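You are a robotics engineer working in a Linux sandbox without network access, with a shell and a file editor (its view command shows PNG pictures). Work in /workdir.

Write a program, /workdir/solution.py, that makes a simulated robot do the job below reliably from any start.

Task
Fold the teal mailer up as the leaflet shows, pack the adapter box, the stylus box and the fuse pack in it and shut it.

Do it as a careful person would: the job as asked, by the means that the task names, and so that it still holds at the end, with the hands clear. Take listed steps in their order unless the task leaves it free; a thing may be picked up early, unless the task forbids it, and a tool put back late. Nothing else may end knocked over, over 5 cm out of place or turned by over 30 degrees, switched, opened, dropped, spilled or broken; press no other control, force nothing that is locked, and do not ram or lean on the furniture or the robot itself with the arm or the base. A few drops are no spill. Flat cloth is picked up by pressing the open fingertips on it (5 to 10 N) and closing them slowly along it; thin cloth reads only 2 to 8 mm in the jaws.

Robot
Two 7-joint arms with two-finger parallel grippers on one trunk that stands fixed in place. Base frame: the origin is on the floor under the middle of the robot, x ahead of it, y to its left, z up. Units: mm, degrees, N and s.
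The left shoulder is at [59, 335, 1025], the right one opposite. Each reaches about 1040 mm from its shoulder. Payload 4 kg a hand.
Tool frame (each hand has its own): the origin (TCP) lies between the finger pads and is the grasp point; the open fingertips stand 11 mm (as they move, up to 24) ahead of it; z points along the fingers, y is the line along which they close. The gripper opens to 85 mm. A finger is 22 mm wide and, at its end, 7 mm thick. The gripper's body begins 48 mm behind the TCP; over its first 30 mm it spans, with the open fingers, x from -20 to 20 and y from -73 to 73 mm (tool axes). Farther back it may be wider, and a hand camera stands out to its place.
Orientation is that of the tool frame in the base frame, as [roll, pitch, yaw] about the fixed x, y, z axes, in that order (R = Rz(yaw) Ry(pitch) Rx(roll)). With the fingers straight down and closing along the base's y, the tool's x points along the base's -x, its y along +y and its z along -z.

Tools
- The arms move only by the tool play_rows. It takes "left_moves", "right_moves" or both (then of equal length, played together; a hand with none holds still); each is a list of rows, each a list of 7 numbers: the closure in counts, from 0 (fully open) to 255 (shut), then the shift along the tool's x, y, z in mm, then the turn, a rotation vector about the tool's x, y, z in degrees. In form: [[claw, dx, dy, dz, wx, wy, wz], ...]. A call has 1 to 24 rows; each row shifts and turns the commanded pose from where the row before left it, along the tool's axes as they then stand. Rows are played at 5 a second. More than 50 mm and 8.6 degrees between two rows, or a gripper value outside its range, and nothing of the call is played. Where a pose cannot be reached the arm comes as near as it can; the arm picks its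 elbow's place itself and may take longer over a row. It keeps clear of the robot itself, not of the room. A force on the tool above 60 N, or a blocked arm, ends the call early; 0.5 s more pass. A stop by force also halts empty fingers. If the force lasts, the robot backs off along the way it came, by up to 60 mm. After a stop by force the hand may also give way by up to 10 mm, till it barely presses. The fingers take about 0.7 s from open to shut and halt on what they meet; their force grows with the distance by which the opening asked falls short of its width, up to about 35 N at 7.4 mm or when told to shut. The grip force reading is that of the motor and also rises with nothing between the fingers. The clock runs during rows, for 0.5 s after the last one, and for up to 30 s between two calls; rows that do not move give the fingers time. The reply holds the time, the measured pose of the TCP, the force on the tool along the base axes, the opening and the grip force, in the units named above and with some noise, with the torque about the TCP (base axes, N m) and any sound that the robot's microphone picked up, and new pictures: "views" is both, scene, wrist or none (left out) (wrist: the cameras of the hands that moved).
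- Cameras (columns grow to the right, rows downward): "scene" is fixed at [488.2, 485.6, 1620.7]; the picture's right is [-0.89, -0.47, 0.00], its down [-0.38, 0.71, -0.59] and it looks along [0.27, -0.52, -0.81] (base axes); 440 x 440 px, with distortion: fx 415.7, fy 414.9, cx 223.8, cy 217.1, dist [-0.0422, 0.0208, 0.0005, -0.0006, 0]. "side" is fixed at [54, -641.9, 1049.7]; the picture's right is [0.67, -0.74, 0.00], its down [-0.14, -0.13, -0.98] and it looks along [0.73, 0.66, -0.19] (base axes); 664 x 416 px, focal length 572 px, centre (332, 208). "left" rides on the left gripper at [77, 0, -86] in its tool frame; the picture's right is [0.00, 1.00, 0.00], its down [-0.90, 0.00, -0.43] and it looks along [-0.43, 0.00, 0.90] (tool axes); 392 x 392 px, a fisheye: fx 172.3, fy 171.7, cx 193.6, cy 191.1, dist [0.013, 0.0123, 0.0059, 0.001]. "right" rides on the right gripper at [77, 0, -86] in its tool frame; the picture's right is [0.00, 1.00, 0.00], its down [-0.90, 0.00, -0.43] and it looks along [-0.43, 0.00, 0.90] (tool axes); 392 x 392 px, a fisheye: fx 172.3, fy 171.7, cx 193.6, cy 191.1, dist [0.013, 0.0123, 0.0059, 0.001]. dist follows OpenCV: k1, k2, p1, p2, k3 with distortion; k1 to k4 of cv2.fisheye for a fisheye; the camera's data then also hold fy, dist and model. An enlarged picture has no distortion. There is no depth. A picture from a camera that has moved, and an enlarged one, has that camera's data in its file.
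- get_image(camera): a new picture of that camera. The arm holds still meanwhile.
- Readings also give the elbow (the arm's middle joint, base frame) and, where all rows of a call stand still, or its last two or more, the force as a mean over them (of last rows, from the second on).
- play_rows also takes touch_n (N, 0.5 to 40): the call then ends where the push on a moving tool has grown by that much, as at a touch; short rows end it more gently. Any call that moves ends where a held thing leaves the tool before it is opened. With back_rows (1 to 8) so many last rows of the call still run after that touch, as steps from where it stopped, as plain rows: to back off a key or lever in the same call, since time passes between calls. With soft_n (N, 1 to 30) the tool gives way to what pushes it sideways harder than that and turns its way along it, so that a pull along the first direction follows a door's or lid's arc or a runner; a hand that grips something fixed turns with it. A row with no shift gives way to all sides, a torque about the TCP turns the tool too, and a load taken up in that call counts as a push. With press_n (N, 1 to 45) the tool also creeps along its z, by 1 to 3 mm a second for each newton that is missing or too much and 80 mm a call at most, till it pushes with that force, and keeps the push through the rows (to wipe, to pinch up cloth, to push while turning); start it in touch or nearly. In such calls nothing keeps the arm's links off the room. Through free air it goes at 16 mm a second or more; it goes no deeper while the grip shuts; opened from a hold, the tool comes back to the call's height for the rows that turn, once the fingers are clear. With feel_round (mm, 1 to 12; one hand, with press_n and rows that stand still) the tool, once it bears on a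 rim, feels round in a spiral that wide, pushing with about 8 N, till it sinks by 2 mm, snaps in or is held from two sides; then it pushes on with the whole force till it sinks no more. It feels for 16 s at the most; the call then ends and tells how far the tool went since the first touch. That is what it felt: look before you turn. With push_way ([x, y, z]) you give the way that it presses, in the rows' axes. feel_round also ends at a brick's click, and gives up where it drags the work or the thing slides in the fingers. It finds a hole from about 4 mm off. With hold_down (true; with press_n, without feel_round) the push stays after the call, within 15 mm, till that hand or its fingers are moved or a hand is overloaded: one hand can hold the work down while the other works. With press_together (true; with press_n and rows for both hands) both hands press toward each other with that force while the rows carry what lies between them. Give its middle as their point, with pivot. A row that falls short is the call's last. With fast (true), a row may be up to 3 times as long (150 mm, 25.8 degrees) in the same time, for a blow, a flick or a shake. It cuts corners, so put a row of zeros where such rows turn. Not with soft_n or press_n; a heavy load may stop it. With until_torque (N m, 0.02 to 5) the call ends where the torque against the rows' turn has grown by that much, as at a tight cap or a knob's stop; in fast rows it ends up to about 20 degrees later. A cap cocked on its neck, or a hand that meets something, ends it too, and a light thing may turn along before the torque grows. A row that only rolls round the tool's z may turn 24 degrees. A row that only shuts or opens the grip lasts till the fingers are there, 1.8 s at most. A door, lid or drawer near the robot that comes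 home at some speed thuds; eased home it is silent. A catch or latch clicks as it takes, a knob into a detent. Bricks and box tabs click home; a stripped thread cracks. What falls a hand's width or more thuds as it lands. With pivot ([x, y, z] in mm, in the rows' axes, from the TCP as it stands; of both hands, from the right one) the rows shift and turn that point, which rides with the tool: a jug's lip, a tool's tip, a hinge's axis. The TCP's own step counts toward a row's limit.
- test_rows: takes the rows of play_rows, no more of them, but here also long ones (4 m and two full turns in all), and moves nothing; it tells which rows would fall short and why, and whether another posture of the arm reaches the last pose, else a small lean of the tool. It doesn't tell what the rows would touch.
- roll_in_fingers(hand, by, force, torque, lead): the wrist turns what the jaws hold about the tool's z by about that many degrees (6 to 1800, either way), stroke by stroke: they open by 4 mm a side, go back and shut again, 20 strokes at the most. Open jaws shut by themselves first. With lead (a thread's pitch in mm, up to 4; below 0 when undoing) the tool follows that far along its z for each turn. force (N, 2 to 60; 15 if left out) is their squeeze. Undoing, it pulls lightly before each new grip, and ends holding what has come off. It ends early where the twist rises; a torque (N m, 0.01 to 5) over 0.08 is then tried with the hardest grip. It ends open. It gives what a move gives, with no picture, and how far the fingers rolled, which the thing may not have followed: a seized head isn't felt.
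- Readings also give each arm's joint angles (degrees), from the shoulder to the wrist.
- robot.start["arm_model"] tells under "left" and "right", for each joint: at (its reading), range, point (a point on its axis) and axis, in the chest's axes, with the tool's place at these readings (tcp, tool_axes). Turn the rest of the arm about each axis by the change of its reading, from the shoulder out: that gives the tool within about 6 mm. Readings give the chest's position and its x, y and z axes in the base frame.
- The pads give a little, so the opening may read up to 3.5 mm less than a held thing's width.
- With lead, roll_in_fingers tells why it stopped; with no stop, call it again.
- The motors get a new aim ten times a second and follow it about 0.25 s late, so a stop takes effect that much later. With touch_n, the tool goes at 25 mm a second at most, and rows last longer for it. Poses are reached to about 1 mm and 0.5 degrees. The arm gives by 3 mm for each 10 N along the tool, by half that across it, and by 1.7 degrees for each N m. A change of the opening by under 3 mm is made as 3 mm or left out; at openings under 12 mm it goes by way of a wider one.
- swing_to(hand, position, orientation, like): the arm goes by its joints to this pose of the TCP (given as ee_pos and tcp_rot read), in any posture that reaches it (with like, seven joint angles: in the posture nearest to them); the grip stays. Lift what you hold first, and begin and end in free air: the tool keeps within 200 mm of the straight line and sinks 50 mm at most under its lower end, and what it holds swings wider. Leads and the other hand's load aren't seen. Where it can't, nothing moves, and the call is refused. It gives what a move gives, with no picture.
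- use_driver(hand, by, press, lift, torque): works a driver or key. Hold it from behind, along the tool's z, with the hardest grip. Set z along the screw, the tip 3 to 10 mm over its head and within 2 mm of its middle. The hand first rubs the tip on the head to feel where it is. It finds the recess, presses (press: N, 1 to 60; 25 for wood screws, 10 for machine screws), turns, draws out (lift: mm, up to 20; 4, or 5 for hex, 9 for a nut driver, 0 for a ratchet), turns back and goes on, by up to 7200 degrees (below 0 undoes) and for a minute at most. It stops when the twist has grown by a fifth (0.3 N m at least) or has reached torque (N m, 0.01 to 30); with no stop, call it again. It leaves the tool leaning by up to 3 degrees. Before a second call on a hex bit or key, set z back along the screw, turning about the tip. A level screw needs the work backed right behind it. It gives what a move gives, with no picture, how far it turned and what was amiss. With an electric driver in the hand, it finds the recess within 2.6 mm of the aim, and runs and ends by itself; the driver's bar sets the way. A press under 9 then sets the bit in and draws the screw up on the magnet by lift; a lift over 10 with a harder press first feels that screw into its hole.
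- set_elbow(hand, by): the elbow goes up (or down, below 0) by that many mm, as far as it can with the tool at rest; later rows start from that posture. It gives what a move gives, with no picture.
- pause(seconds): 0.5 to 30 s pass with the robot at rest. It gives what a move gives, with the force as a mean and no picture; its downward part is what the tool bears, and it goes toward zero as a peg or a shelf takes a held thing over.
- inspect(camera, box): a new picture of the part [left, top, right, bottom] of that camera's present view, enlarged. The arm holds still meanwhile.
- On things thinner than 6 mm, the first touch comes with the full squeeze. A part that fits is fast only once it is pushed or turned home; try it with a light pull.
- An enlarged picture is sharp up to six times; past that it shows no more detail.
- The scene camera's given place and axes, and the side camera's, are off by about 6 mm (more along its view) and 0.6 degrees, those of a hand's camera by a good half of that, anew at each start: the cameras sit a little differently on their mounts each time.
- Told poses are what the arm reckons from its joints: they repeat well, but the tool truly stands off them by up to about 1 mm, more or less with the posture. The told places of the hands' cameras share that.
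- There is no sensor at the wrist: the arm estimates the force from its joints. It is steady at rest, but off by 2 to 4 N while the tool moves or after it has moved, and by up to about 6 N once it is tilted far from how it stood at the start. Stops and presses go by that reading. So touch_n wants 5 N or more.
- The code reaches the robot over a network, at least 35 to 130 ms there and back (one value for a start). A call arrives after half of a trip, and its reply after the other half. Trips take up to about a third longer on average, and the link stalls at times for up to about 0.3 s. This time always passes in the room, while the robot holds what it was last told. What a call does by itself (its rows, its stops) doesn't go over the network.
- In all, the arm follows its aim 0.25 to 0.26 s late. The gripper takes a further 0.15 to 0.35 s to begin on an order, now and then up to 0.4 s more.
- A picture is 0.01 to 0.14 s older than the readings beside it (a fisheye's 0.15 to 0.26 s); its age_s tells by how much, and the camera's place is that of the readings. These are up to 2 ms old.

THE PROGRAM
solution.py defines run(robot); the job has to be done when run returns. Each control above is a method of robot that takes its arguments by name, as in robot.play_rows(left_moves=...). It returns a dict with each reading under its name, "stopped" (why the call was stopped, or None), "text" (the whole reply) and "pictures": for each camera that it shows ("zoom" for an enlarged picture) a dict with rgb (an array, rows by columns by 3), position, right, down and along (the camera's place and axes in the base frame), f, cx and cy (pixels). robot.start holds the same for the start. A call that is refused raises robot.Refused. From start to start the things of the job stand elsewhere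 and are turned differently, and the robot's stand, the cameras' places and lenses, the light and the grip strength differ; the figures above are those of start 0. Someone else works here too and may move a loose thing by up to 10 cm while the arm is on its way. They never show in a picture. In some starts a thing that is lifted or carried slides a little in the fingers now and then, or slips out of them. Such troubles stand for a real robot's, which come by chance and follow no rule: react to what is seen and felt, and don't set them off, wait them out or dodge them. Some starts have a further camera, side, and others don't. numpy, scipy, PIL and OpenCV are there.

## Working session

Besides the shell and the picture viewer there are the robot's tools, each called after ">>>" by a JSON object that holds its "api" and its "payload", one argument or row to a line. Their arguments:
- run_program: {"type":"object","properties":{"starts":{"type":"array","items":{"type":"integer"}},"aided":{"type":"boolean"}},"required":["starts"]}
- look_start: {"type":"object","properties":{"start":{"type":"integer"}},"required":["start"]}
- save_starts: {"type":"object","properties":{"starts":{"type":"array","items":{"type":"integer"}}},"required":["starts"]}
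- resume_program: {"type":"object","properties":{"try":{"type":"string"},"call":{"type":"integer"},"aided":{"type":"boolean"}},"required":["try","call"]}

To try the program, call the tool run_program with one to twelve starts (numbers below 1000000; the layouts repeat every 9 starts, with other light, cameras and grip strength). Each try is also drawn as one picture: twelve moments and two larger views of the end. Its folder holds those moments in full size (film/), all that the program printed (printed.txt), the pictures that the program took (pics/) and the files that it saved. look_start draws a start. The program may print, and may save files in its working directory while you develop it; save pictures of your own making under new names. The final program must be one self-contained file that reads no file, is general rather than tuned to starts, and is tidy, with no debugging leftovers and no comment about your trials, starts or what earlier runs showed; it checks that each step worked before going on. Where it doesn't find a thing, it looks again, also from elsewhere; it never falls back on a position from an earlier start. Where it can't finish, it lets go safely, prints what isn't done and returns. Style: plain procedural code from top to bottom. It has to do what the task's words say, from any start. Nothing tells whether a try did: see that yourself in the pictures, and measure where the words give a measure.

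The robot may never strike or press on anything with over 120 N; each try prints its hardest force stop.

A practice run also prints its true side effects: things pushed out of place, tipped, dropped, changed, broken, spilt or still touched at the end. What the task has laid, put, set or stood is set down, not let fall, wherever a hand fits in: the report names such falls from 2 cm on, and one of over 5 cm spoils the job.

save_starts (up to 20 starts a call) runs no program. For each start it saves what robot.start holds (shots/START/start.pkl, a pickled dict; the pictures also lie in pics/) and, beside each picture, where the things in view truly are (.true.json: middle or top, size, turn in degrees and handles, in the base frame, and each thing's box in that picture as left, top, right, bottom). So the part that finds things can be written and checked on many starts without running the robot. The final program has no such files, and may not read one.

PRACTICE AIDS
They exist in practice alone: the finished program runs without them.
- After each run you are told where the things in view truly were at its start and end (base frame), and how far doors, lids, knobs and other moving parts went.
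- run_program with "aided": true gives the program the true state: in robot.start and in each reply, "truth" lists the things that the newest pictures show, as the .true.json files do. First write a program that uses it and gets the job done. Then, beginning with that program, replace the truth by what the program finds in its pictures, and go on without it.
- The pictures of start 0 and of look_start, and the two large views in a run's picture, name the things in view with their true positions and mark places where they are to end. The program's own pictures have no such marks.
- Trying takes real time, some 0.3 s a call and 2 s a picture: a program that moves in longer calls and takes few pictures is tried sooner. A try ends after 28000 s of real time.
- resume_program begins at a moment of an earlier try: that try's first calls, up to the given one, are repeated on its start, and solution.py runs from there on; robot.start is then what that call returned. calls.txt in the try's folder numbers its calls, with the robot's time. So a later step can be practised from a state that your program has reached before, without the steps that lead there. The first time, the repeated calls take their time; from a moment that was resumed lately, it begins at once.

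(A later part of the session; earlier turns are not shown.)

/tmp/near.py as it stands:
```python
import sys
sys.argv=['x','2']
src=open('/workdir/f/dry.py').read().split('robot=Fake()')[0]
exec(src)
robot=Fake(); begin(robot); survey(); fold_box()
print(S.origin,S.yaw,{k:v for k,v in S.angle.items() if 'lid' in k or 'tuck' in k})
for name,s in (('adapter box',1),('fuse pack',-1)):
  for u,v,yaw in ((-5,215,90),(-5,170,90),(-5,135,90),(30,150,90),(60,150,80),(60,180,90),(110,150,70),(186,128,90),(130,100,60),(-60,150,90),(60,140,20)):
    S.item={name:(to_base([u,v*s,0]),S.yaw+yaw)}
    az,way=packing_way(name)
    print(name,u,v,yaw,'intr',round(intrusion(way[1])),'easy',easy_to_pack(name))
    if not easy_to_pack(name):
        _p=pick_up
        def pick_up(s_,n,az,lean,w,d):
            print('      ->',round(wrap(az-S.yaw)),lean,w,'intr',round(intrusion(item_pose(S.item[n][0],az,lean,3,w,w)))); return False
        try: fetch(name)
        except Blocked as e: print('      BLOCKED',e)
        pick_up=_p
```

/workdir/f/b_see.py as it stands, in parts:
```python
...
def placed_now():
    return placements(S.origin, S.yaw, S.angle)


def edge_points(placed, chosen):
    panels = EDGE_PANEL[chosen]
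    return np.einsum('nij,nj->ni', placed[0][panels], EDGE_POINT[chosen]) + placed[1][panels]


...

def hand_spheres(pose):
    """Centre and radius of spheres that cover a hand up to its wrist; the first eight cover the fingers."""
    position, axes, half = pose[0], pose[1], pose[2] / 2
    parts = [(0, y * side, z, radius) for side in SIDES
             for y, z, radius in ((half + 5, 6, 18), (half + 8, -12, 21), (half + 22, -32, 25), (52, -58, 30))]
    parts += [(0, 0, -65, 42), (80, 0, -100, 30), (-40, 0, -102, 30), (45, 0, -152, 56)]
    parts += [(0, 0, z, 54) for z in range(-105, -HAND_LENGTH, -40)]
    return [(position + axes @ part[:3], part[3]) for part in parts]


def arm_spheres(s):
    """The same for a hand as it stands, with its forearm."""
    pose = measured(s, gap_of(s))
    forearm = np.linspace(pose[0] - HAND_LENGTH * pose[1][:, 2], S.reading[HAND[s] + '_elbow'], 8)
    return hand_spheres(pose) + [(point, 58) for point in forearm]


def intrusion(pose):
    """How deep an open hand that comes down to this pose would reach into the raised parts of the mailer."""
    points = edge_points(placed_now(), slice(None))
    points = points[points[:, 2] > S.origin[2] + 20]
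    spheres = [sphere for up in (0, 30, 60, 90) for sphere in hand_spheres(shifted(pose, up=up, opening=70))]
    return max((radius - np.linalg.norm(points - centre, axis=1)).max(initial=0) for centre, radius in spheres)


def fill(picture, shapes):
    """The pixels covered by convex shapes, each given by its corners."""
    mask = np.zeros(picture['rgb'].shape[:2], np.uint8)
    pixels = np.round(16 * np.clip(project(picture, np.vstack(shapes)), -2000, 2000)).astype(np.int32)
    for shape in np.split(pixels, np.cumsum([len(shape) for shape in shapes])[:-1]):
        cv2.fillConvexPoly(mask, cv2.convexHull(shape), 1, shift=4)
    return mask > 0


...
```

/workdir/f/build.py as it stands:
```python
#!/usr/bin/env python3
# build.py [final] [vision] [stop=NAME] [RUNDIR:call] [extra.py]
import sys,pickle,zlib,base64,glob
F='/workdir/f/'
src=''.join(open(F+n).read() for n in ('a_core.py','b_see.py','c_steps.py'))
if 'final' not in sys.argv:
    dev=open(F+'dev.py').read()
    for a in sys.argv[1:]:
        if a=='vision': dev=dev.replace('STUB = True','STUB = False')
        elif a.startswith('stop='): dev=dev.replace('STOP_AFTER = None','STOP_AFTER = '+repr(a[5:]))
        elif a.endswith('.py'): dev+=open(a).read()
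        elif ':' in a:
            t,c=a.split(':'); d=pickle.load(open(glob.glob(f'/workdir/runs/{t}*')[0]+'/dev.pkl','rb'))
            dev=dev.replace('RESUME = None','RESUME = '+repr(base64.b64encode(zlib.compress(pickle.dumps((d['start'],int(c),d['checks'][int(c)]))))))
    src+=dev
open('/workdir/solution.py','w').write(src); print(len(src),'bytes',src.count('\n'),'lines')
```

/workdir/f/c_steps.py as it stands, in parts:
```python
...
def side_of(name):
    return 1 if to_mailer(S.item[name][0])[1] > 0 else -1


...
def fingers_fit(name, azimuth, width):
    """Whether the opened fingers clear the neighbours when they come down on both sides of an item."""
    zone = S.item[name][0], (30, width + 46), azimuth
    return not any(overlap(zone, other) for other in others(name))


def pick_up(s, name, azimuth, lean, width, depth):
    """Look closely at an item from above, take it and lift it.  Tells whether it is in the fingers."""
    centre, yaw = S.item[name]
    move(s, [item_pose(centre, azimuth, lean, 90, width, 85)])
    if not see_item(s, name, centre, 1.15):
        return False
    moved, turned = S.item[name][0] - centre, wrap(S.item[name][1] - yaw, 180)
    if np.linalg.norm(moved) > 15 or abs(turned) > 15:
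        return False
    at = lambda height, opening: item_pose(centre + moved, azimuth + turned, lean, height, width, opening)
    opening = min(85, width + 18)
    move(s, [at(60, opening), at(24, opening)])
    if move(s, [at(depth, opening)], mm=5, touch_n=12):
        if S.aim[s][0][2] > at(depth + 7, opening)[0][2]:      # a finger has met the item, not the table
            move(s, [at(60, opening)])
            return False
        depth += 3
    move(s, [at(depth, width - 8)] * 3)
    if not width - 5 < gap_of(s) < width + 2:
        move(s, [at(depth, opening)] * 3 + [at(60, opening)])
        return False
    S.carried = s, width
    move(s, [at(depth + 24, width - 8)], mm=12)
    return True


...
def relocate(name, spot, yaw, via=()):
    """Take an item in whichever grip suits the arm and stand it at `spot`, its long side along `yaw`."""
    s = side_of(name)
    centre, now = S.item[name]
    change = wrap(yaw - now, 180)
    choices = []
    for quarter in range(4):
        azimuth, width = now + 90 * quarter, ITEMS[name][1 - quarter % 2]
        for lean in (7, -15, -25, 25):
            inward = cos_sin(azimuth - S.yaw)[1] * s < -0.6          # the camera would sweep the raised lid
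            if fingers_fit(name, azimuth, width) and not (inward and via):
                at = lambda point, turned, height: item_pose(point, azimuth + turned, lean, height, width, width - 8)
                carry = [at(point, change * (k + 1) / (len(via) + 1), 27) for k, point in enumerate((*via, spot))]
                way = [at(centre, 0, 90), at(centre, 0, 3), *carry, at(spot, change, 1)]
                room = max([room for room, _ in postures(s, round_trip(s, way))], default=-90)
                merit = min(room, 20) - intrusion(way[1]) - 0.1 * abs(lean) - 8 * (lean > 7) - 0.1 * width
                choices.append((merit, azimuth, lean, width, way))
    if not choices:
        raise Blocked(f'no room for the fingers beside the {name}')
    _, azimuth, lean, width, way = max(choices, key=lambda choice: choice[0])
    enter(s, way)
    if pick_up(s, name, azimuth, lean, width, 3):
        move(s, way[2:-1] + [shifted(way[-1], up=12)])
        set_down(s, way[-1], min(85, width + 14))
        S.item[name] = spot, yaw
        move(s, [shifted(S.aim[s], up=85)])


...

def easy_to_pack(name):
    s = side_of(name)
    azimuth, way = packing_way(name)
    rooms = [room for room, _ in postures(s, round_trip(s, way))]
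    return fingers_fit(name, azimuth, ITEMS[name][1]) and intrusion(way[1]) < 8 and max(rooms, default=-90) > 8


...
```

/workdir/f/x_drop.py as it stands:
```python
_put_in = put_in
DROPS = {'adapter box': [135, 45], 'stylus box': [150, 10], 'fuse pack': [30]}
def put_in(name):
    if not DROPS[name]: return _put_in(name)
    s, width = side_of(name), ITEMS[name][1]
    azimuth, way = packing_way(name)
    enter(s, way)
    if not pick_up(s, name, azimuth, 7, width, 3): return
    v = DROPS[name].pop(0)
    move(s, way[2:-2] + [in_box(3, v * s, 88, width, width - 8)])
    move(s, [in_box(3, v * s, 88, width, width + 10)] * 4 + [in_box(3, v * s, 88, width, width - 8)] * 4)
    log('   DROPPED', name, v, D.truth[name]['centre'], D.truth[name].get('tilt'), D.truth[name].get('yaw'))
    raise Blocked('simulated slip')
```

>>> {"api": "resume_program", "payload": {
  "try": "066_start34",
  "call": 250,
  "aided": true
}}

```text
start 34: the program ran to its end; ended at 814 s after 67 calls; force stops 0; side effects: none; picture: runs/069_start34/film.png
truly, at the start (base frame, mm): teal mailer middle [630.0, -44.0, 741.0], turned -88.0 degrees; adapter box middle [669.0, 254.0, 748.0], turned -105.0 degrees; teal mailer inside top [634.0, -43.0, 743.0], turned -88.0 degrees; stylus box middle [751.0, 260.0, 748.0], turned -95.0 degrees; fuse pack middle [748.0, -342.0, 748.0], turned -63.0 degrees; teal mailer right front ear middle [552.0, -159.0, 741.0], turned to -0.0 degrees (shut 90.0, open 0.0); teal mailer right wall top middle [636.0, -203.0, 741.0], turned to -0.0 degrees (shut 90.0, open 0.0); teal mailer right inner wall middle [637.0, -237.0, 741.0], turned to -0.0 degrees (shut 90.0, open 0.0); teal mailer right outer wall middle [634.0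, -169.0, 741.0], turned to -0.0 degrees (shut 90.0, open 0.0); teal mailer left inner wall middle [623.0, 150.0, 741.0], turned to -0.0 degrees (shut 90.0, open 0.0); teal mailer front wall middle [547.0, -47.0, 741.0], turned to 0.0 degrees (shut 90.0, open 0.0); teal mailer left front ear middle [544.0, 66.0, 741.0], turned to -0.0 degrees (shut 90.0, open 0.0); teal mailer left wall top middle [624.0, 116.0, 741.0], turned to -0.0 degrees (shut 90.0, open 0.0); teal mailer right back ear middle [715.0, -153.0, 741.0], turned to 0.0 degrees (shut 90.0, open 0.0); teal mailer left outer wall middle [625.0, 81.0, 741.0], turned to -0.0 degrees (shut 90.0, open 0.0); teal mailer back wall middle [713.0, -41.0, 741.0], turned to -0.0 degrees (shut 90.0, open 0.0)
truly, at the end (base frame, mm): teal mailer middle [759.0, 101.0, 741.0], turned -25.0 degrees; adapter box middle [610.0, 176.0, 748.0], turned 49.0 degrees; teal mailer inside top [761.0, 104.0, 743.0], turned -25.0 degrees; stylus box middle [751.0, 260.0, 748.0], turned -95.0 degrees; fuse pack middle [748.0, -342.0, 748.0], turned -63.0 degrees; teal mailer left lid wing middle [687.0, 194.0, 854.0], turned to -3.2 degrees (shut 90.0, open 0.0); teal mailer tuck flap middle [782.0, 149.0, 932.0], turned to 0.1 degrees (shut 90.0, open 0.0); teal mailer left wall top middle [678.0, 139.0, 805.0], turned to 77.7 degrees (shut 90.0, open 0.0); teal mailer lid middle [782.0, 148.0, 854.0], turned to -0.0 degrees (shut 90.0, open 0.0); teal mailer left outer wall middle [675.0, 141.0, 773.0], turned to 89.7 degrees (shut 90.0, open 0.0); teal mailer left inner wall middle [681.0, 138.0, 775.0], turned to 101.5 degrees (shut 90.0, open 0.0); teal mailer front wall middle [738.0, 55.0, 773.0], turned to 90.9 degrees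 (shut 90.0, open 0.0); teal mailer back wall middle [781.0, 148.0, 773.0], turned to 89.6 degrees (shut 90.0, open 0.0); teal mailer right lid wing middle [877.0, 104.0, 854.0], turned to 0.2 degrees (shut 90.0, open 0.0); teal mailer right wall top middle [841.0, 63.0, 804.0], turned to 91.3 degrees (shut 90.0, open 0.0); teal mailer right inner wall middle [837.0, 64.0, 774.0], turned to 88.1 degrees (shut 90.0, open 0.0)
truly, parts that move: teal mailer right front ear turns from 90 (shut) to 0 (open) degrees: -0 at the start, -0 to 89.4 on the way, 89.4 at the end; teal mailer right wall top turns from 90 (shut) to 0 (open) degrees: -0 at the start, -0 to 91.4 on the way, 91.3 at the end; teal mailer right inner wall turns from 90 (shut) to 0 (open) degrees: -0 at the start, -0 to 88.1 on the way, 88.1 at the end; teal mailer right outer wall turns from 90 (shut) to 0 (open) degrees: -0 at the start, -0 to 89.6 on the way, 89.6 at the end; teal mailer left inner wall turns from 90 (shut) to 0 (open) degrees: -0 at the start, -0 to 101.7 on the way, 101.5 at the end; teal mailer front wall turns from 90 (shut) to 0 (open) degrees: 0 at the start, 0 to 91.1 on the way, 90.9 at the end; teal mailer left front ear turns from 90 (shut) to 0 (open) degrees: -0 at the start, -0 to 89.5 on the way, 89.5 at the end; teal mailer left wall top turns from 90 (shut) to 0 (open) degrees: -0 at the start, -0 to 91.2 on the way, 77.7 at the end
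Stopped while trying to pack the adapter box: simulated slip
Gave up at: find the mailer again.  Not done: pack the adapter box, pack the stylus box, pack the fuse pack, shut the mailer.
calls 317 clock 813.5 real 158 last ['lock the left side wall']
```

```bash
cd /workdir; cat runs/069_start34/log.txt | grep -v "inspe\|get_i" | cut -c1-190 | head -60
```

```text
=== pack the adapter box (call 250)
#251 662s swing swing_directly:270 l 66,301,284 F -1,-2,-2 w85 | 
#252 664s play_ pick_up:1442 l 75,301,113 F -1,-2,-2 w85 | 
   item adapter box pic 0 at 78,300,0 77 score 1.99 col 1.00 err [ 2.3  1.2 -0.6] -0.3 tilt 0
#254 667s play_ pick_up:1450 l 79,302,47 F -2,-1,-1 w64 | 
#255 668s play_ pick_up:1451 l 78,303,26 F -2,-2,0 w64 | 
#256 670s play_ pick_up:1456 l 79,303,27 F -1,-2,-2 w46 | 
#257 672s play_ pick_up:1461 l 78,302,49 F -1,-1,0 w46 | 
#258 677s play_ put_in:1841 l -11,239,59 F -1,-2,-2 w46 | 
#259 680s play_ put_in:1841 l 0,135,110 F 0,-2,-1 w46 | 
#260 683s play_ put_in:1842 l 0,135,110 F -1,-2,-1 w38 | 
   DROPPED adapter box 135 [594.0, 90.0, 748.0] 0 0.0
PRINT Stopped while trying to pack the adapter box: simulated slip
#261 685s play_ back_off:346 l -10,135,189 F 0,-1,-2 w52 | 
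#262 686s play_ rise:309 l -10,135,286 F -1,-1,-2 w52 | 
#263 690s swing swing_directly:270 l -16,190,290 F -2,-1,-3 w52 | 
#264 692s play_ watch:334 l -16,190,289 F -2,-2,-3 w85 | 
   track 1.00 pic 2 cpu 0.7
   look at [585.4 -41.9 739.4] -1.9 err [0.4 0.1] 0.1 tilt 0 | rfe=89 rwt=91 riw=88 row=90 liw=88 fw=90 lfe=89 lwt=91 rbe=89 low=90 bw=89 lbe=89 llw=-3
   item adapter box pic 3 at 105,331,0 -28 score 0.56 col 0.00 err [107.5 195.8  -0.6] -29.6 tilt 0
   item adapter box pic 4 at 110,277,0 -82 score 0.87 col 0.00 err [110.3 141.2  -0.6] -83.9 tilt 0
   item adapter box pic 7 at 3,132,0 2 score 2.00 col 1.00 err [-0.9 -0.  -0.6] 0.0 tilt 0
#272 704s swing swing_directly:270 l 1,132,285 F -2,-2,-2 w85 | 
#273 706s play_ pick_up:1442 l 1,131,113 F 0,-1,0 w85 | 
   item adapter box pic 8 at 2,134,0 2 score 1.70 col 0.76 err [-2.5  2.4 -0.6] 0.0 tilt 0
#275 708s play_ pick_up:1450 l -3,133,44 F -1,-2,-2 w66 | 
#276 710s play_ pick_up:1451 l 1,131,31 F -2,-4,9 w68 | 
#277 716s play_ pick_up:1456 l 2,135,33 F 0,1,9 w43 | liw=100 lwt=80
#278 717s play_ pick_up:1461 l -1,135,49 F -1,-1,0 w40 | 
#279 720s play_ relocate:1506 l 2,208,51 F 0,-2,20 w40 | llw=-15
#280 722s play_ set_down:1467 l 7,206,49 F -1,-1,2 w39 STOP row 3 (left hand): the force on the tool changed by as much as w | llw=-6
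#281 723s play_ set_down:1469 l 7,207,47 F -1,-2,-2 w60 | llw=-4
#282 724s play_ relocate:1509 l 8,208,133 F 0,-1,-2 w60 | 
#283 726s play_ rise:309 l 9,209,284 F 1,-1,-1 w60 | 
#284 728s swing swing_directly:270 l -16,190,289 F -2,-1,-4 w60 | 
#285 730s play_ watch:334 l -16,190,289 F -2,-2,-2 w85 | 
   track 0.04 pic 10 cpu 2.5
   track 0.17 pic 14 cpu 2.5
   LOST at [585.4 -41.9 739.4] -1.9 err [-173.6 -142.9] -66.9 tilt 0 | rfe=89 rwt=91 riw=88 row=90 liw=102(86) fw=91 lfe=90 lwt=78(93) rbe=89 low=90 bw=90 lbe=89 llw=-3
#292 743s swing swing_directly:270 r -37,-191,290 F 1,-2,0 w85 | 
#293 751s swing swing_directly:270 l -51,188,290 F 1,-2,-1 w85 | 
   track 0.04 pic 16 cpu 2.6
   track 0.21 pic 20 cpu 2.4
   LOST at [585.4 -41.9 739.4] -1.9 err [-173.6 -142.9] -66.9 tilt 0 | rfe=89 rwt=91 riw=88 row=90 liw=102(86) fw=91 lfe=90 lwt=78(93) rbe=89 low=90 bw=90 lbe=89 llw=-3
#300 765s swing swing_directly:270 r -3,-191,291 F 0,0,0 w85 | 
#301 774s swing swing_directly:270 l -16,190,291 F -3,-2,-1 w85 | 
   track 0.06 pic 22 cpu 2.0
   track 0.20 pic 26 cpu 1.8
   LOST at [585.4 -41.9 739.4] -1.9 err [-173.6 -142.9] -66.9 tilt 0 | rfe=89 rwt=91 riw=88 row=90 liw=102(86) fw=91 lfe=90 lwt=78(93) rbe=89 low=90 bw=90 lbe=89 llw=-3
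#308 787s swing swing_directly:270 r 44,-318,289 F 0,-1,0 w85 | 
#309 795s swing swing_directly:270 l 22,321,289 F 0,-2,-1 w85 | 
   track 0.00 pic 28 cpu 2.2
   track 0.15 pic 32 cpu 2.4
   LOST at [585.4 -41.9 739.4] -1.9 err [-173.6 -142.9] -66.9 tilt 0 | rfe=89 rwt=91 riw=88 row=90 liw=102(86) fw=91 lfe=90 lwt=78(93) rbe=89 low=90 bw=90 lbe=89 llw=-3
PRINT Gave up at: find the mailer again.  Not done: pack the adapter box, pack the stylus box, pack the fuse pack, shut the mailer.
#316 808s swing swing_directly:270 l -16,190,289 F -1,-2,-4 w85 | 
#317 814s swing swing_directly:270 r -3,-190,290 F -1,-2,-1 w85 | 
   end at [585.4 -41.9 739.4] -1.9 err [-173.6 -142.9] -66.9 tilt 0 | rfe=89 rwt=91 riw=88 row=90 liw=102(86) fw=91 lfe=90 lwt=78(93) rbe=89 low=90 bw=90 lbe=89 llw=-3
```

View /workdir/runs/069_start34/film.png

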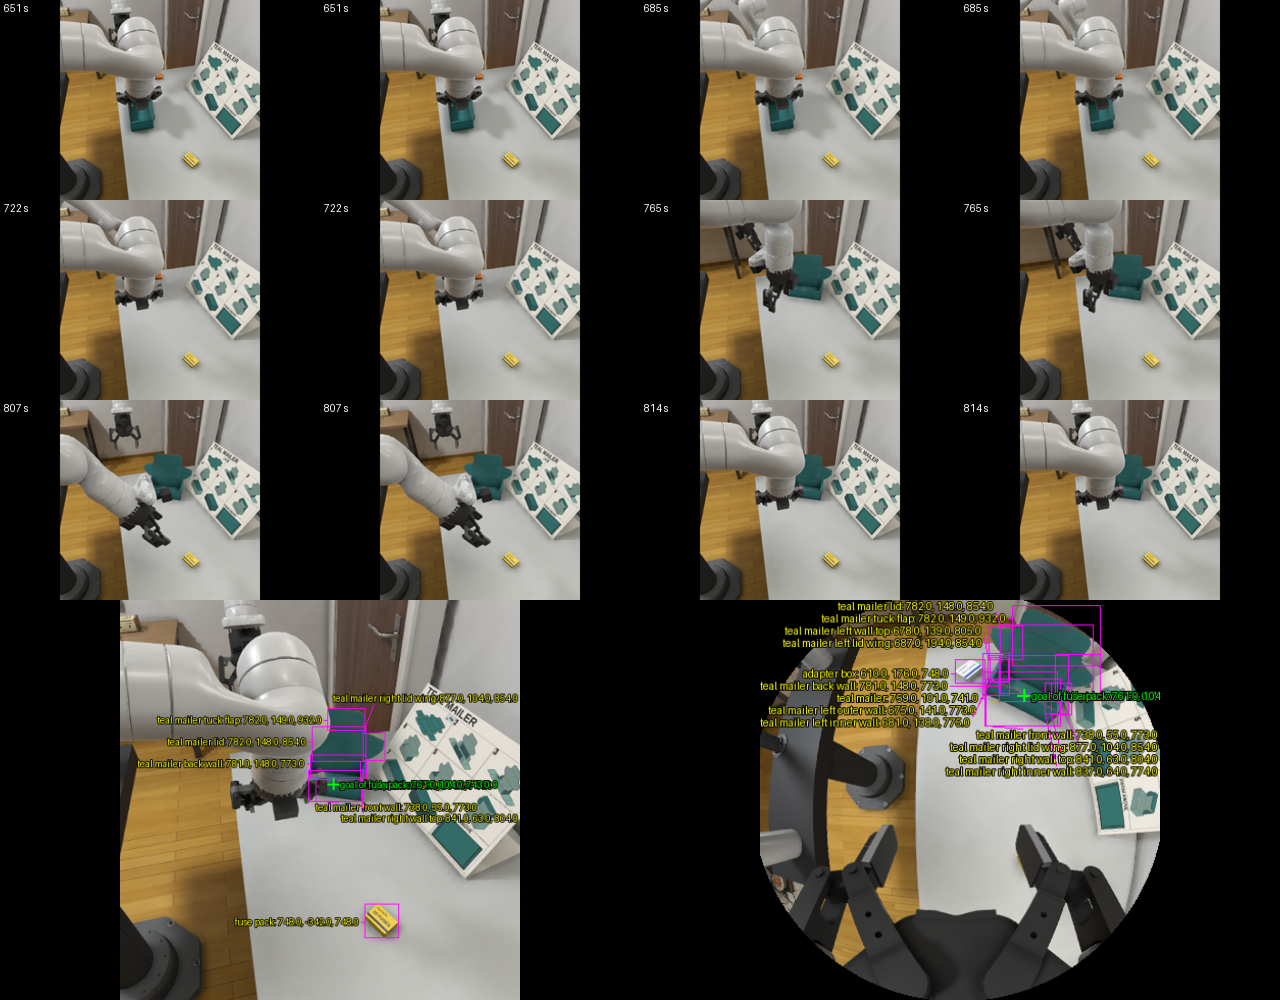

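```bash
cd /workdir; python3 - <<'E'
p='/workdir/f/c_steps.py'; s=open(p).read()
s=s.replace("merit = min(room, 20) - intrusion(way[1]) -","merit = min(room, 20) - 3 * intrusion(way[1]) -")
open(p,'w').write(s)
s=open('/tmp/near.py').read()
s=s.replace("((-5,215,90),(-5,170,90)","((3,132,0),(3,120,0),(3,150,0),(3,170,0),(3,185,0),(3,140,30),(3,140,-30),(3,140,60),(3,140,-60),(3,160,45),(3,160,-45),(-5,215,90),(-5,170,90)")
s=s.replace("        _p=pick_up","        _p=pick_up; relocate=_rel")
open('/tmp/near.py','w').write(s)
E
python3 /tmp/near.py | tr '\n' '~' | sed 's/~      ->/ ->/g' | tr '~' '\n'
```

```text
squared [574.5  -5.  740. ]
[574.5  -5.  740. ] 0.0 {'lid': 0.0, 'tuck flap': 0.0, 'left lid wing': -3, 'right lid wing': 0.0}
adapter box 3 132 0 intr 24 easy False -> -180 7 46 intr 17
adapter box 3 120 0 intr 27 easy False -> -180 7 46 intr 12
adapter box 3 150 0 intr 20 easy False -> 90 7 72 intr 7
adapter box 3 170 0 intr 6 easy True
adapter box 3 185 0 intr 0 easy True
adapter box 3 140 30 intr 20 easy False -> 120 25 72 intr 0
adapter box 3 140 -30 intr 20 easy False -> -30 -25 46 intr 15
adapter box 3 140 60 intr 26 easy False -> -30 -25 72 intr 13
adapter box 3 140 -60 intr 3 easy True
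adapter box 3 160 45 intr 22 easy False -> 135 7 72 intr 0
adapter box 3 160 -45 intr 0 easy True
adapter box -5 215 90 intr 0 easy True
adapter box -5 170 90 intr 0 easy True
adapter box -5 135 90 intr 19 easy False -> 90 25 46 intr 3
adapter box 30 150 90 intr 16 easy False -> 90 25 46 intr 0
adapter box 60 150 80 intr 24 easy False -> 80 25 46 intr 0
adapter box 60 180 90 intr 10 easy False -> 90 25 46 intr 0
adapter box 110 150 70 intr 0 easy True
adapter box 186 128 90 intr 0 easy False -> -180 7 72 intr 0
adapter box 130 100 60 intr 0 easy True
adapter box -60 150 90 intr 0 easy True
adapter box 60 140 20 intr 34 easy False -> 110 25 72 intr 13
fuse pack 3 132 0 intr 22 easy False -> -90 25 56 intr 10
fuse pack 3 120 0 intr 26 easy False -> -180 7 40 intr 11
fuse pack 3 150 0 intr 20 easy False -> -90 25 56 intr 0
fuse pack 3 170 0 intr 6 easy True
fuse pack 3 185 0 intr 0 easy True
fuse pack 3 140 30 intr 21 easy False -> 30 -25 40 intr 15
fuse pack 3 140 -30 intr 20 easy False -> -120 7 56 intr 3
fuse pack 3 140 60 intr 3 easy True
fuse pack 3 140 -60 intr 26 easy False -> 30 -25 56 intr 15
fuse pack 3 160 45 intr 0 easy True
fuse pack 3 160 -45 intr 23 easy False -> -135 7 56 intr 0
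fuse pack -5 215 90 intr 0 easy True
fuse pack -5 170 90 intr 0 easy True
fuse pack -5 135 90 intr 20 easy False -> -90 25 40 intr 3
fuse pack 30 150 90 intr 17 easy False -> -90 25 40 intr 0
fuse pack 60 150 80 intr 24 easy False -> -100 25 40 intr 0
fuse pack 60 180 90 intr 9 easy False -> -90 25 40 intr 0
fuse pack 110 150 70 intr 23 easy False -> -20 7 56 intr 0
fuse pack 186 128 90 intr 0 easy False -> -180 7 56 intr 0
fuse pack 130 100 60 intr 4 easy True
fuse pack -60 150 90 intr 0 easy True
fuse pack 60 140 20 intr 42 easy False -> -70 25 56 intr 9
```

```bash
cd /workdir; python3 - <<'E'
p='/workdir/f/b_see.py'; s=open(p).read()
o=open('/tmp/b_see_ctx10.py').read()
s=s.replace(s[s.index('def hand_spheres(pose):'):s.index('def fill(picture')],o[o.index('def arm_spheres(s):'):o.index('def fill(picture')])
assert s==o
open(p,'w').write(s)
p='/workdir/f/c_steps.py'; s=open(p).read()
s=s.replace('''def pick_up(s, name''','''def intrusion(pose, width):
    """How many points of the mailer's raised edges are in the way of a hand that comes down to grip at this pose."""
    half = min(85, width + 18) / 2
    boxes = np.array([      # middle and half size, in tool axes: fingers, their joints, knuckles, body, block, camera
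        (0, 0, 4, 11, half + 13, 20), (0, 0, -25, 14, half + 32, 11), (0, 0, -62, 19, 74, 26),
        (20, 0, -200, 58, 45, 60), (-8, 0, -114, 46, 38, 26), (80, 0, -100, 18, 14, 18)])
    points = edge_points(placed_now(), slice(None))
    points = points[points[:, 2] > S.origin[2] + 20] - pose[0]
    local = np.array([(points - up * UP) @ pose[1] for up in range(0, 91, 15)])
    return (np.abs(local[:, :, None] - boxes[:, :3]) < boxes[:, 3:] + 4).all(3).any((0, 2)).sum()


def pick_up(s, name''')
s=s.replace("3 * intrusion(way[1])","3 * intrusion(way[1], width)")
s=s.replace("""    return fingers_fit(name, azimuth, ITEMS[name][1]) and intrusion(way[1]) < 8 and max(rooms, default=-90) > 8""","""    return fingers_fit(name, azimuth, width) and not intrusion(way[1], width) and max(rooms, default=-90) > 8""")
s=s.replace("""def easy_to_pack(name):
    s = side_of(name)
""","""def easy_to_pack(name):
    s, width = side_of(name), ITEMS[name][1]
""")
open(p,'w').write(s)
s=open('/tmp/near.py').read()
s=s.replace("intrusion(way[1])","intrusion(way[1],ITEMS[name][1])").replace("lean,3,w,w))","lean,3,w,w),w)")
open('/tmp/near.py','w').write(s)
E
python3 /tmp/near.py | tr '\n' '~' | sed 's/~      ->/ ->/g' | tr '~' '\n'
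```

```text
squared [574.5  -5.  740. ]
[574.5  -5.  740. ] 0.0 {'lid': 0.0, 'tuck flap': 0.0, 'left lid wing': -3, 'right lid wing': 0.0}
adapter box 3 132 0 intr 104 easy False -> 90 7 72 intr 23
adapter box 3 120 0 intr 158 easy False -> 90 7 72 intr 32
adapter box 3 150 0 intr 86 easy False -> 90 7 72 intr 8
adapter box 3 170 0 intr 38 easy False -> 90 7 72 intr 0
adapter box 3 185 0 intr 0 easy True
adapter box 3 140 30 intr 176 easy False -> 120 25 72 intr 0
adapter box 3 140 -30 intr 75 easy False -> 60 25 72 intr 26
adapter box 3 140 60 intr 39 easy False -> 60 25 46 intr 25
adapter box 3 140 -60 intr 9 easy False -> 120 25 46 intr 0
adapter box 3 160 45 intr 32 easy False -> 135 7 72 intr 1
adapter box 3 160 -45 intr 1 easy False -> 135 7 46 intr 1
adapter box -5 215 90 intr 0 easy True
adapter box -5 170 90 intr 0 easy True
adapter box -5 135 90 intr 18 easy False -> 90 25 46 intr 6
adapter box 30 150 90 intr 16 easy False -> 90 25 46 intr 0
adapter box 60 150 80 intr 16 easy False -> 80 25 46 intr 0
adapter box 60 180 90 intr 2 easy False -> 90 7 46 intr 2
adapter box 110 150 70 intr 1 easy False -> 70 7 46 intr 1
adapter box 186 128 90 intr 0 easy False -> -180 7 72 intr 0
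adapter box 130 100 60 intr 1 easy False -> 60 7 46 intr 1
adapter box -60 150 90 intr 0 easy True
adapter box 60 140 20 intr 30 easy False -> 110 25 72 intr 16
fuse pack 3 132 0 intr 104 easy False -> -90 25 56 intr 18
fuse pack 3 120 0 intr 157 easy False -> -90 25 56 intr 24
fuse pack 3 150 0 intr 86 easy False -> -90 25 56 intr 0
fuse pack 3 170 0 intr 38 easy False -> -90 7 56 intr 0
fuse pack 3 185 0 intr 0 easy True
fuse pack 3 140 30 intr 76 easy False -> -60 25 56 intr 25
fuse pack 3 140 -30 intr 163 easy False -> -120 25 56 intr 0
fuse pack 3 140 60 intr 13 easy False -> -120 25 40 intr 0
fuse pack 3 140 -60 intr 38 easy False -> -60 25 40 intr 25
fuse pack 3 160 45 intr 1 easy False -> -135 7 40 intr 1
fuse pack 3 160 -45 intr 34 easy False -> -135 7 56 intr 1
fuse pack -5 215 90 intr 0 easy True
fuse pack -5 170 90 intr 0 easy True
fuse pack -5 135 90 intr 18 easy False -> -90 25 40 intr 6
fuse pack 30 150 90 intr 16 easy False -> -90 25 40 intr 0
fuse pack 60 150 80 intr 18 easy False -> -100 25 40 intr 0
fuse pack 60 180 90 intr 4 easy False -> -90 25 40 intr 0
fuse pack 110 150 70 intr 24 easy False -> -20 7 56 intr 0
fuse pack 186 128 90 intr 0 easy False -> -180 7 56 intr 0
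fuse pack 130 100 60 intr 75 easy False -> -30 7 56 intr 0
fuse pack -60 150 90 intr 0 easy True
fuse pack 60 140 20 intr 198 easy False -> -70 25 56 intr 9
```

```bash
cd /workdir; python3 f/build.py 066_start34:250 f/x_drop.py
```

```text
2174352 bytes 1843 lines
```

>>> {"api": "resume_program", "payload": {
  "try": "066_start34",
  "call": 250,
  "aided": true
}}

```text
start 34: the program ran to its end; ended at 1155 s after 225 calls; force stops 0; side effects: adapter box was dropped, not set down; stylus box was dropped, not set down; fuse box was dropped, not set down; adapter box was let fall 8 cm into its place; stylus box was let fall 8 cm into its place; fuse pack was let fall 7 cm into its place; picture: runs/070_start34/film.png
truly, at the start (base frame, mm): teal mailer middle [630.0, -44.0, 741.0], turned -88.0 degrees; adapter box middle [669.0, 254.0, 748.0], turned -105.0 degrees; teal mailer inside top [634.0, -43.0, 743.0], turned -88.0 degrees; stylus box middle [751.0, 260.0, 748.0], turned -95.0 degrees; fuse pack middle [748.0, -342.0, 748.0], turned -63.0 degrees; teal mailer right front ear middle [552.0, -159.0, 741.0], turned to -0.0 degrees (shut 90.0, open 0.0); teal mailer right wall top middle [636.0, -203.0, 741.0], turned to -0.0 degrees (shut 90.0, open 0.0); teal mailer right inner wall middle [637.0, -237.0, 741.0], turned to -0.0 degrees (shut 90.0, open 0.0); teal mailer right outer wall middle [634.0, -169.0, 741.0], turned to -0.0 degrees (shut 90.0, open 0.0); teal mailer left inner wall middle [623.0, 150.0, 741.0], turned to -0.0 degrees (shut 90.0, open 0.0); teal mailer front wall middle [547.0, -47.0, 741.0], turned to 0.0 degrees (shut 90.0, open 0.0); teal mailer left front ear middle [544.0, 66.0, 741.0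], turned to -0.0 degrees (shut 90.0, open 0.0); teal mailer left wall top middle [624.0, 116.0, 741.0], turned to -0.0 degrees (shut 90.0, open 0.0); teal mailer right back ear middle [715.0, -153.0, 741.0], turned to 0.0 degrees (shut 90.0, open 0.0); teal mailer left outer wall middle [625.0, 81.0, 741.0], turned to -0.0 degrees (shut 90.0, open 0.0); teal mailer back wall middle [713.0, -41.0, 741.0], turned to -0.0 degrees (shut 90.0, open 0.0)
truly, at the end (base frame, mm): teal mailer middle [585.0, -115.0, 741.0], turned -93.0 degrees; adapter box middle [592.0, -70.0, 751.0], turned -180.0 degrees; stylus box middle [590.0, -117.0, 751.0], turned -178.0 degrees; teal mailer right wall top middle [581.0, -205.0, 805.0], turned to 90.4 degrees (shut 90.0, open 0.0); teal mailer left wall top middle [590.0, -25.0, 805.0], turned to 90.4 degrees (shut 90.0, open 0.0); teal mailer right lid wing middle [583.0, -198.0, 780.0], turned to 89.0 degrees (shut 90.0, open 0.0); teal mailer right outer wall middle [581.0, -209.0, 773.0], turned to 89.6 degrees (shut 90.0, open 0.0); teal mailer right inner wall middle [581.0, -202.0, 774.0], turned to 88.9 degrees (shut 90.0, open 0.0); teal mailer left lid wing middle [591.0, -33.0, 780.0], turned to 89.0 degrees (shut 90.0, open 0.0); teal mailer right front ear middle [552.0, -204.0, 772.0], turned to 89.4 degrees (shut 90.0, open 0.0); teal mailer left outer wall middle [590.0, -22.0, 773.0], turned to 89.6 degrees (shut 90.0, open 0.0); teal mailer left front ear middle [561.0, -24.0, 772.0], turned to 89.4 degrees (shut 90.0, open 0.0); teal mailer left inner wall middle [590.0, -29.0, 774.0], turned to 89.0 degrees (shut 90.0, open 0.0); teal mailer lid middle [586.0, -115.0, 803.0], turned to 91.0 degrees (shut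 90.0, open 0.0); teal mailer tuck flap middle [537.0, -113.0, 773.0], turned to 88.6 degrees (shut 90.0, open 0.0); teal mailer back wall middle [636.0, -118.0, 773.0], turned to 91.1 degrees (shut 90.0, open 0.0)
truly, parts that move: teal mailer right front ear turns from 90 (shut) to 0 (open) degrees: -0 at the start, -0 to 89.5 on the way, 89.4 at the end; teal mailer right wall top turns from 90 (shut) to 0 (open) degrees: -0 at the start, -0 to 91.4 on the way, 90.4 at the end; teal mailer right inner wall turns from 90 (shut) to 0 (open) degrees: -0 at the start, -0 to 88.9 on the way, 88.9 at the end; teal mailer right outer wall turns from 90 (shut) to 0 (open) degrees: -0 at the start, -0 to 89.6 on the way, 89.6 at the end; teal mailer left inner wall turns from 90 (shut) to 0 (open) degrees: -0 at the start, -0 to 89 on the way, 89 at the end; teal mailer front wall turns from 90 (shut) to 0 (open) degrees: 0 at the start, 0 to 91.2 on the way, 89.3 at the end; teal mailer left front ear turns from 90 (shut) to 0 (open) degrees: -0 at the start, -0 to 90.8 on the way, 89.4 at the end; teal mailer left wall top turns from 90 (shut) to 0 (open) degrees: -0 at the start, -0 to 91.2 on the way, 90.4 at the end
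Stopped while trying to pack the adapter box: simulated slip
Stopped while trying to pack the adapter box: simulated slip
Stopped while trying to pack the stylus box: simulated slip
Stopped while trying to pack the stylus box: simulated slip
Stopped while trying to pack the fuse pack: simulated slip
The mailer is folded, packed and shut.
calls 475 clock 1150.5 real 465 last ['shut the lid']
```

```bash
cd /workdir; cat runs/070_start34/log.txt | grep -v "inspe\|get_i\|watch:\|rise:\|swing_dir\|   track" | cut -c1-150 | head -120
```

```text
=== pack the adapter box (call 250)
#252 664s play_ pick_up:1441 l 76,301,114 F -1,-1,-2 w85 | 
   item adapter box pic 0 at 78,300,0 77 score 1.99 col 1.00 err [ 2.3  1.2 -0.6] -0.3 tilt 0
#254 666s play_ pick_up:1449 l 79,303,48 F -2,-1,-1 w64 | 
#255 668s play_ pick_up:1450 l 78,303,26 F -1,-2,0 w64 | 
#256 671s play_ pick_up:1455 l 78,303,27 F -2,-2,2 w46 | 
#257 672s play_ pick_up:1460 l 79,302,50 F -1,0,-2 w46 | 
#258 677s play_ put_in:1840 l -10,239,59 F 1,0,-2 w46 | 
#259 680s play_ put_in:1840 l 0,134,111 F 0,-1,-2 w46 | 
#260 683s play_ put_in:1841 l 0,135,111 F 0,-1,-1 w38 | 
   DROPPED adapter box 135 [593.0, 92.0, 748.0] 0 -2.0
PRINT Stopped while trying to pack the adapter box: simulated slip
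#261 685s play_ back_off:346 l -9,135,191 F -1,-1,-2 w52 | 
   look at [585.4 -42.1 739.4] -1.9 err [ 0.4 -0.1] 0.1 tilt 0 | rfe=89 rwt=91 riw=88 row=90 liw=88 fw=90 lfe=89 lwt=91 rbe=89 low=90 bw=89 lbe=89 llw
   item adapter box pic 3 at 105,331,0 -28 score 0.55 col 0.00 err [108.9 193.4  -0.6] -28.0 tilt 0
   item adapter box pic 4 at 106,275,0 -76 score 0.85 col 0.00 err [107.7 136.8  -0.6] -76.0 tilt 0
   item adapter box pic 7 at 2,134,0 0 score 2.04 col 1.00 err [-0.9  0.  -0.6] 0.2 tilt 0
#273 708s play_ pick_up:1441 l -3,138,102 F -3,-5,-8 w85 | 
   item adapter box pic 8 at 5,136,0 0 score 1.54 col 0.99 err [ 2.1  1.2 -0.6] 0.2 tilt 0
#275 709s play_ pick_up:1449 l 5,143,43 F -3,-2,-2 w85 | 
#276 711s play_ pick_up:1450 l 5,142,22 F -1,-1,-1 w85 | 
#277 713s play_ pick_up:1455 l 5,142,22 F -1,-1,-1 w72 | 
#278 714s play_ pick_up:1460 l 5,142,46 F -1,-1,-3 w72 | 
#279 717s play_ relocate:1505 l -12,215,32 F 0,-1,0 w72 | 
#280 718s play_ set_down:1466 l -12,215,22 F 0,-2,6 w72 | 
#281 720s play_ set_down:1468 l -12,215,22 F 0,0,0 w85 | 
#282 722s play_ relocate:1508 l -12,216,106 F 0,-1,-2 w85 | 
   look at [ 579.5 -112.4  739.4] -2.3 err [-0.5 -0.4] -0.3 tilt 0 | rfe=90 rwt=91 riw=88 row=90 liw=88(86) fw=90 lfe=89 lwt=91 rbe=89 low=90 bw=90 lb
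   item adapter box pic 15 at -3,285,0 90 score 2.02 col 1.00 err [-0.7  0.4 -0.6] -0.7 tilt 0
#293 748s play_ pick_up:1441 l -2,287,113 F -1,-2,-2 w85 | 
   item adapter box pic 16 at 0,287,0 90 score 1.81 col 0.60 err [ 2.1  2.4 -0.6] -0.7 tilt 0
#295 749s play_ pick_up:1449 l 0,290,47 F -1,-1,-1 w64 | 
#296 751s play_ pick_up:1450 l 0,290,25 F -1,-2,0 w64 | 
#297 753s play_ pick_up:1455 l 0,290,26 F -1,-2,0 w46 | 
#298 754s play_ pick_up:1460 l 0,290,50 F 0,-1,-4 w46 | 
#299 760s play_ put_in:1840 l -10,248,53 F -1,-2,-1 w46 | 
#300 763s play_ put_in:1840 l 0,45,111 F -1,-2,-1 w46 | 
#301 766s play_ put_in:1841 l 0,45,111 F 0,-1,-1 w38 | 
   DROPPED adapter box 45 [586.0, -67.0, 751.0] 0 -179.0
PRINT Stopped while trying to pack the adapter box: simulated slip
#302 768s play_ back_off:346 l -9,46,190 F -1,-2,-1 w52 | 
   look at [ 579.9 -112.2  739.4] -2.3 err [-0.1 -0.2] -0.3 tilt 0 | rfe=90 rwt=91 riw=88 row=90 liw=88(86) fw=90 lfe=89 lwt=91 rbe=89 low=90 bw=90 lb
   item adapter box pic 19 at -28,303,0 -80 score 0.09 col 0.00 err [-22.1 259.   -3.6] -83.2 tilt 0
   item adapter box pic 20 at -1,318,0 -61 score 0.09 col 0.00 err [  6.1 272.8  -3.6] -64.6 tilt 0
   item adapter box pic 23 at 4,45,3 3 score 2.15 col 0.95 err [-0.7 -0.2 -0.6] -0.3 tilt 0
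=== pack the stylus box (call 312)
#314 789s play_ pick_up:1441 l 156,381,114 F -1,0,-2 w85 | 
   item stylus box pic 24 at 158,380,0 87 score 1.75 col 0.16 err [ 2.5  1.  -0.6] -0.3 tilt 0
#316 792s play_ pick_up:1449 l 158,383,47 F -1,-1,-1 w62 | 
#317 794s play_ pick_up:1450 l 158,382,26 F -1,-1,0 w62 | 
#318 796s play_ pick_up:1455 l 158,382,26 F -1,-1,-1 w43 | 
#319 797s play_ pick_up:1460 l 158,382,51 F -1,-2,-2 w43 | 
#320 802s play_ put_in:1840 l -10,247,54 F 0,-1,-1 w43 | 
#321 806s play_ put_in:1840 l 0,150,111 F 0,-1,-2 w43 | 
#322 808s play_ put_in:1841 l 1,150,111 F 1,0,-2 w36 <heard=thud> | 
   DROPPED stylus box 150 [592.0, 38.0, 748.0] 0 2.0
PRINT Stopped while trying to pack the stylus box: simulated slip
#323 810s play_ back_off:346 l -9,150,191 F 0,-1,-2 w50 | 
   look at [ 579.7 -112.3  739.4] -2.3 err [-0.3 -0.3] -0.3 tilt 0 | rfe=90 rwt=91 riw=88 row=90 liw=88(86) fw=90 lfe=89 lwt=91 rbe=89 low=90 bw=90 lb
   item stylus box pic 27 at 184,356,0 45 score 0.70 col 0.00 err [185.7 198.4  -0.6] 40.9 tilt 0
   item stylus box pic 28 at 176,415,0 -27 score 0.47 col 0.00 err [180.7 256.8  -0.6] -31.7 tilt 0
   item stylus box pic 31 at 5,151,0 4 score 1.89 col 0.89 err [-0.7  0.  -0.6] -0.4 tilt 0
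#335 834s play_ pick_up:1441 l 5,153,110 F -1,-1,-1 w85 | 
   item stylus box pic 32 at 9,153,0 4 score 1.67 col 0.34 err [ 2.5  2.  -0.6] -0.4 tilt 0
#337 836s play_ pick_up:1449 l 8,155,44 F -1,0,-3 w78 | 
#338 838s play_ pick_up:1450 l 8,155,22 F 0,-1,0 w78 | 
#339 839s play_ pick_up:1455 l 8,155,23 F 0,-1,0 w59 | 
#340 840s play_ pick_up:1460 l 9,155,47 F -2,-1,-2 w59 | 
#341 844s play_ relocate:1505 l -8,214,33 F -2,-2,-1 w59 | 
#342 845s play_ set_down:1466 l -7,215,23 F -1,-1,0 w59 STOP row 3 (left hand): the force on the tool changed by as much as w | 
#343 847s play_ set_down:1468 l -7,215,23 F -1,-1,0 w75 | 
#344 848s play_ relocate:1508 l -7,215,108 F 0,-1,-2 w75 | 
   look at [ 579.8 -112.5  739.4] -2.3 err [-0.2 -0.5] -0.3 tilt 0 | rfe=90 rwt=91 riw=88 row=90 liw=88(86) fw=90 lfe=89 lwt=91 rbe=89 low=90 bw=90 lb
   item stylus box pic 35 at -3,215,0 89 score 2.02 col 0.98 err [-0.9  0.2 -0.6] -0.3 tilt 0
#352 876s play_ pick_up:1441 l -3,218,114 F -2,-1,-1 w85 | 
   item stylus box pic 36 at -1,216,0 89 score 1.68 col 0.56 err [ 1.5  1.8 -0.6] -0.3 tilt 0
#354 878s play_ pick_up:1449 l -1,219,48 F -2,-1,-1 w62 | 
#355 879s play_ pick_up:1450 l -1,219,26 F -1,0,-1 w62 | 
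#356 882s play_ pick_up:1455 l -1,219,27 F 0,0,0 w43 | 
#357 882s play_ pick_up:1460 l -2,219,50 F -1,-1,-2 w43 | 
#358 888s play_ put_in:1840 l -9,247,55 F 0,-2,-2 w43 | 
#359 891s play_ put_in:1840 l 1,10,111 F -1,0,1 w43 | 
#360 894s play_ put_in:1841 l 0,10,112 F 0,0,0 w36 | 
   DROPPED stylus box 10 [584.0, -114.0, 751.0] 0 -177.0
PRINT Stopped while trying to pack the stylus box: simulated slip
#361 896s play_ back_off:346 l -10,10,193 F 0,-1,-2 w50 | 
   look at [ 579.9 -112.2  739.4] -2.3 err [-0.1 -0.2] -0.3 tilt 0 | rfe=90 rwt=91 riw=88 row=90 liw=88(86) fw=90 lfe=89 lwt=91 rbe=89 low=90 bw=90 lb
   item stylus box pic 39 at -24,194,0 -86 score 0.09 col 0.00 err [-20.5 196.4  -3.6] 88.5 tilt 0
   item stylus box pic 40 at 33,188,0 -42 score 0.19 col 0.00 err [ 36.9 188.   -3.6] -47.0 tilt 0
   item stylus box pic 43 at 3,-1,3 5 score 2.14 col 0.99 err [-1.1  0.4 -0.6] -0.8 tilt 0
=== pack the fuse pack (call 371)
#373 916s play_ pick_up:1441 r 177,-225,115 F 0,1,0 w85 | 
   item fuse pack pic 44 at 176,-223,0 -61 score 1.83 col 1.00 err [-1.9 -0.2 -0.6] -0.1 tilt 0
#375 918s play_ pick_up:1449 r 177,-225,48 F 0,0,-2 w58 | 
#376 920s play_ pick_up:1450 r 177,-225,26 F -1,0,-2 w58 | 
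#377 922s play_ pick_up:1455 r 177,-225,26 F -1,0,-2 w40 | 
#378 923s play_ pick_up:1460 r 177,-225,51 F 0,-1,-2 w40 | 
#379 928s play_ put_in:1840 r -11,-221,73 F 1,0,-1 w40 | 
#380 932s play_ put_in:1840 r 1,-31,112 F 1,0,-2 w40 | 
#381 936s play_ put_in:1841 r 1,-30,112 F 1,0,-1 w32 | 
   DROPPED fuse pack 30 [580.0, -161.0, 759.0] 25 172.0
PRINT Stopped while trying to pack the fuse pack: simulated slip
#382 938s play_ back_off:346 r -9,-30,192 F 1,-1,-1 w46 | 
   look at [ 579.9 -111.9  739.4] -2.3 err [-0.1  0.1] -0.3 tilt 0 | rfe=90 rwt=91 riw=88 row=90 liw=88(86) fw=90 lfe=89 lwt=91 rbe=89 low=90 bw=90 lb
   item fuse pack pic 47 at 154,-230,0 80 score 0.76 col 0.00 err [ 144.1 -186.8  -11.6] 85.8 tilt 25
   item fuse pack pic 48 at 145,-209,0 -88 score 1.00 col 0.00 err [ 136.3 -166.   -11.6] -82.7 tilt 25
   item fuse pack pic 51 at 0,-49,3 -6 score 1.55 col 1.00 err [-1.9  0.6 -8.6] -0.7 tilt 25
=== fold the tuck flap (call 392)
#394 952s play_ hold:967 r -69,-55,185 F 1,-2,0 w40 | 
   look at [ 579.9 -112.1  739.4] -2.3 err [-0.1 -0.1] -0.3 tilt 0 | rfe=90 rwt=91 riw=88 row=90 liw=88(86) fw=90 lfe=89 lwt=91 rbe=89 low=90 bw=90 lb
#396 954s play_ hold:971 r -56,-55,94 F 0,1,-1 w40 | 
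#397 956s play_ hold:972 r -56,-55,87 F 0,0,-1 w40 | 
#398 958s play_ hold:974 r -55,-54,86 F -5,-2,20 w41 | 
   look at [ 580.6 -112.1  739.4] -2.3 err [ 0.6 -0.1] -0.3 tilt 0 | rfe=90 rwt=91 riw=88 row=90 liw=88(86) fw=91 lfe=89 lwt=91 rbe=89 low=90 bw=90 lb
#401 969s play_ fold_tuck:1613 l 50,80,204 F -1,-3,-3 w3 | 
#402 973s play_ fold_tuck:1614 l 17,79,142 F -2,-1,3 w3 | lid=2 tf=122
#403 976s pause fold_tuck:1615 | 
#404 980s play_ fold_tuck:1616 l 11,202,176 F 0,-1,-3 w26 | tf=70
   look at [ 582.6 -112.7  739.4] -2.4 err [ 1.6 -0.7] -0.4 tilt 0 | rfe=90 rwt=91 riw=88 row=90 liw=88(86) fw=91 lfe=89 lwt=91(93) rbe=89 low=90 bw=9
=== fold the left lid wing (call 408)
```

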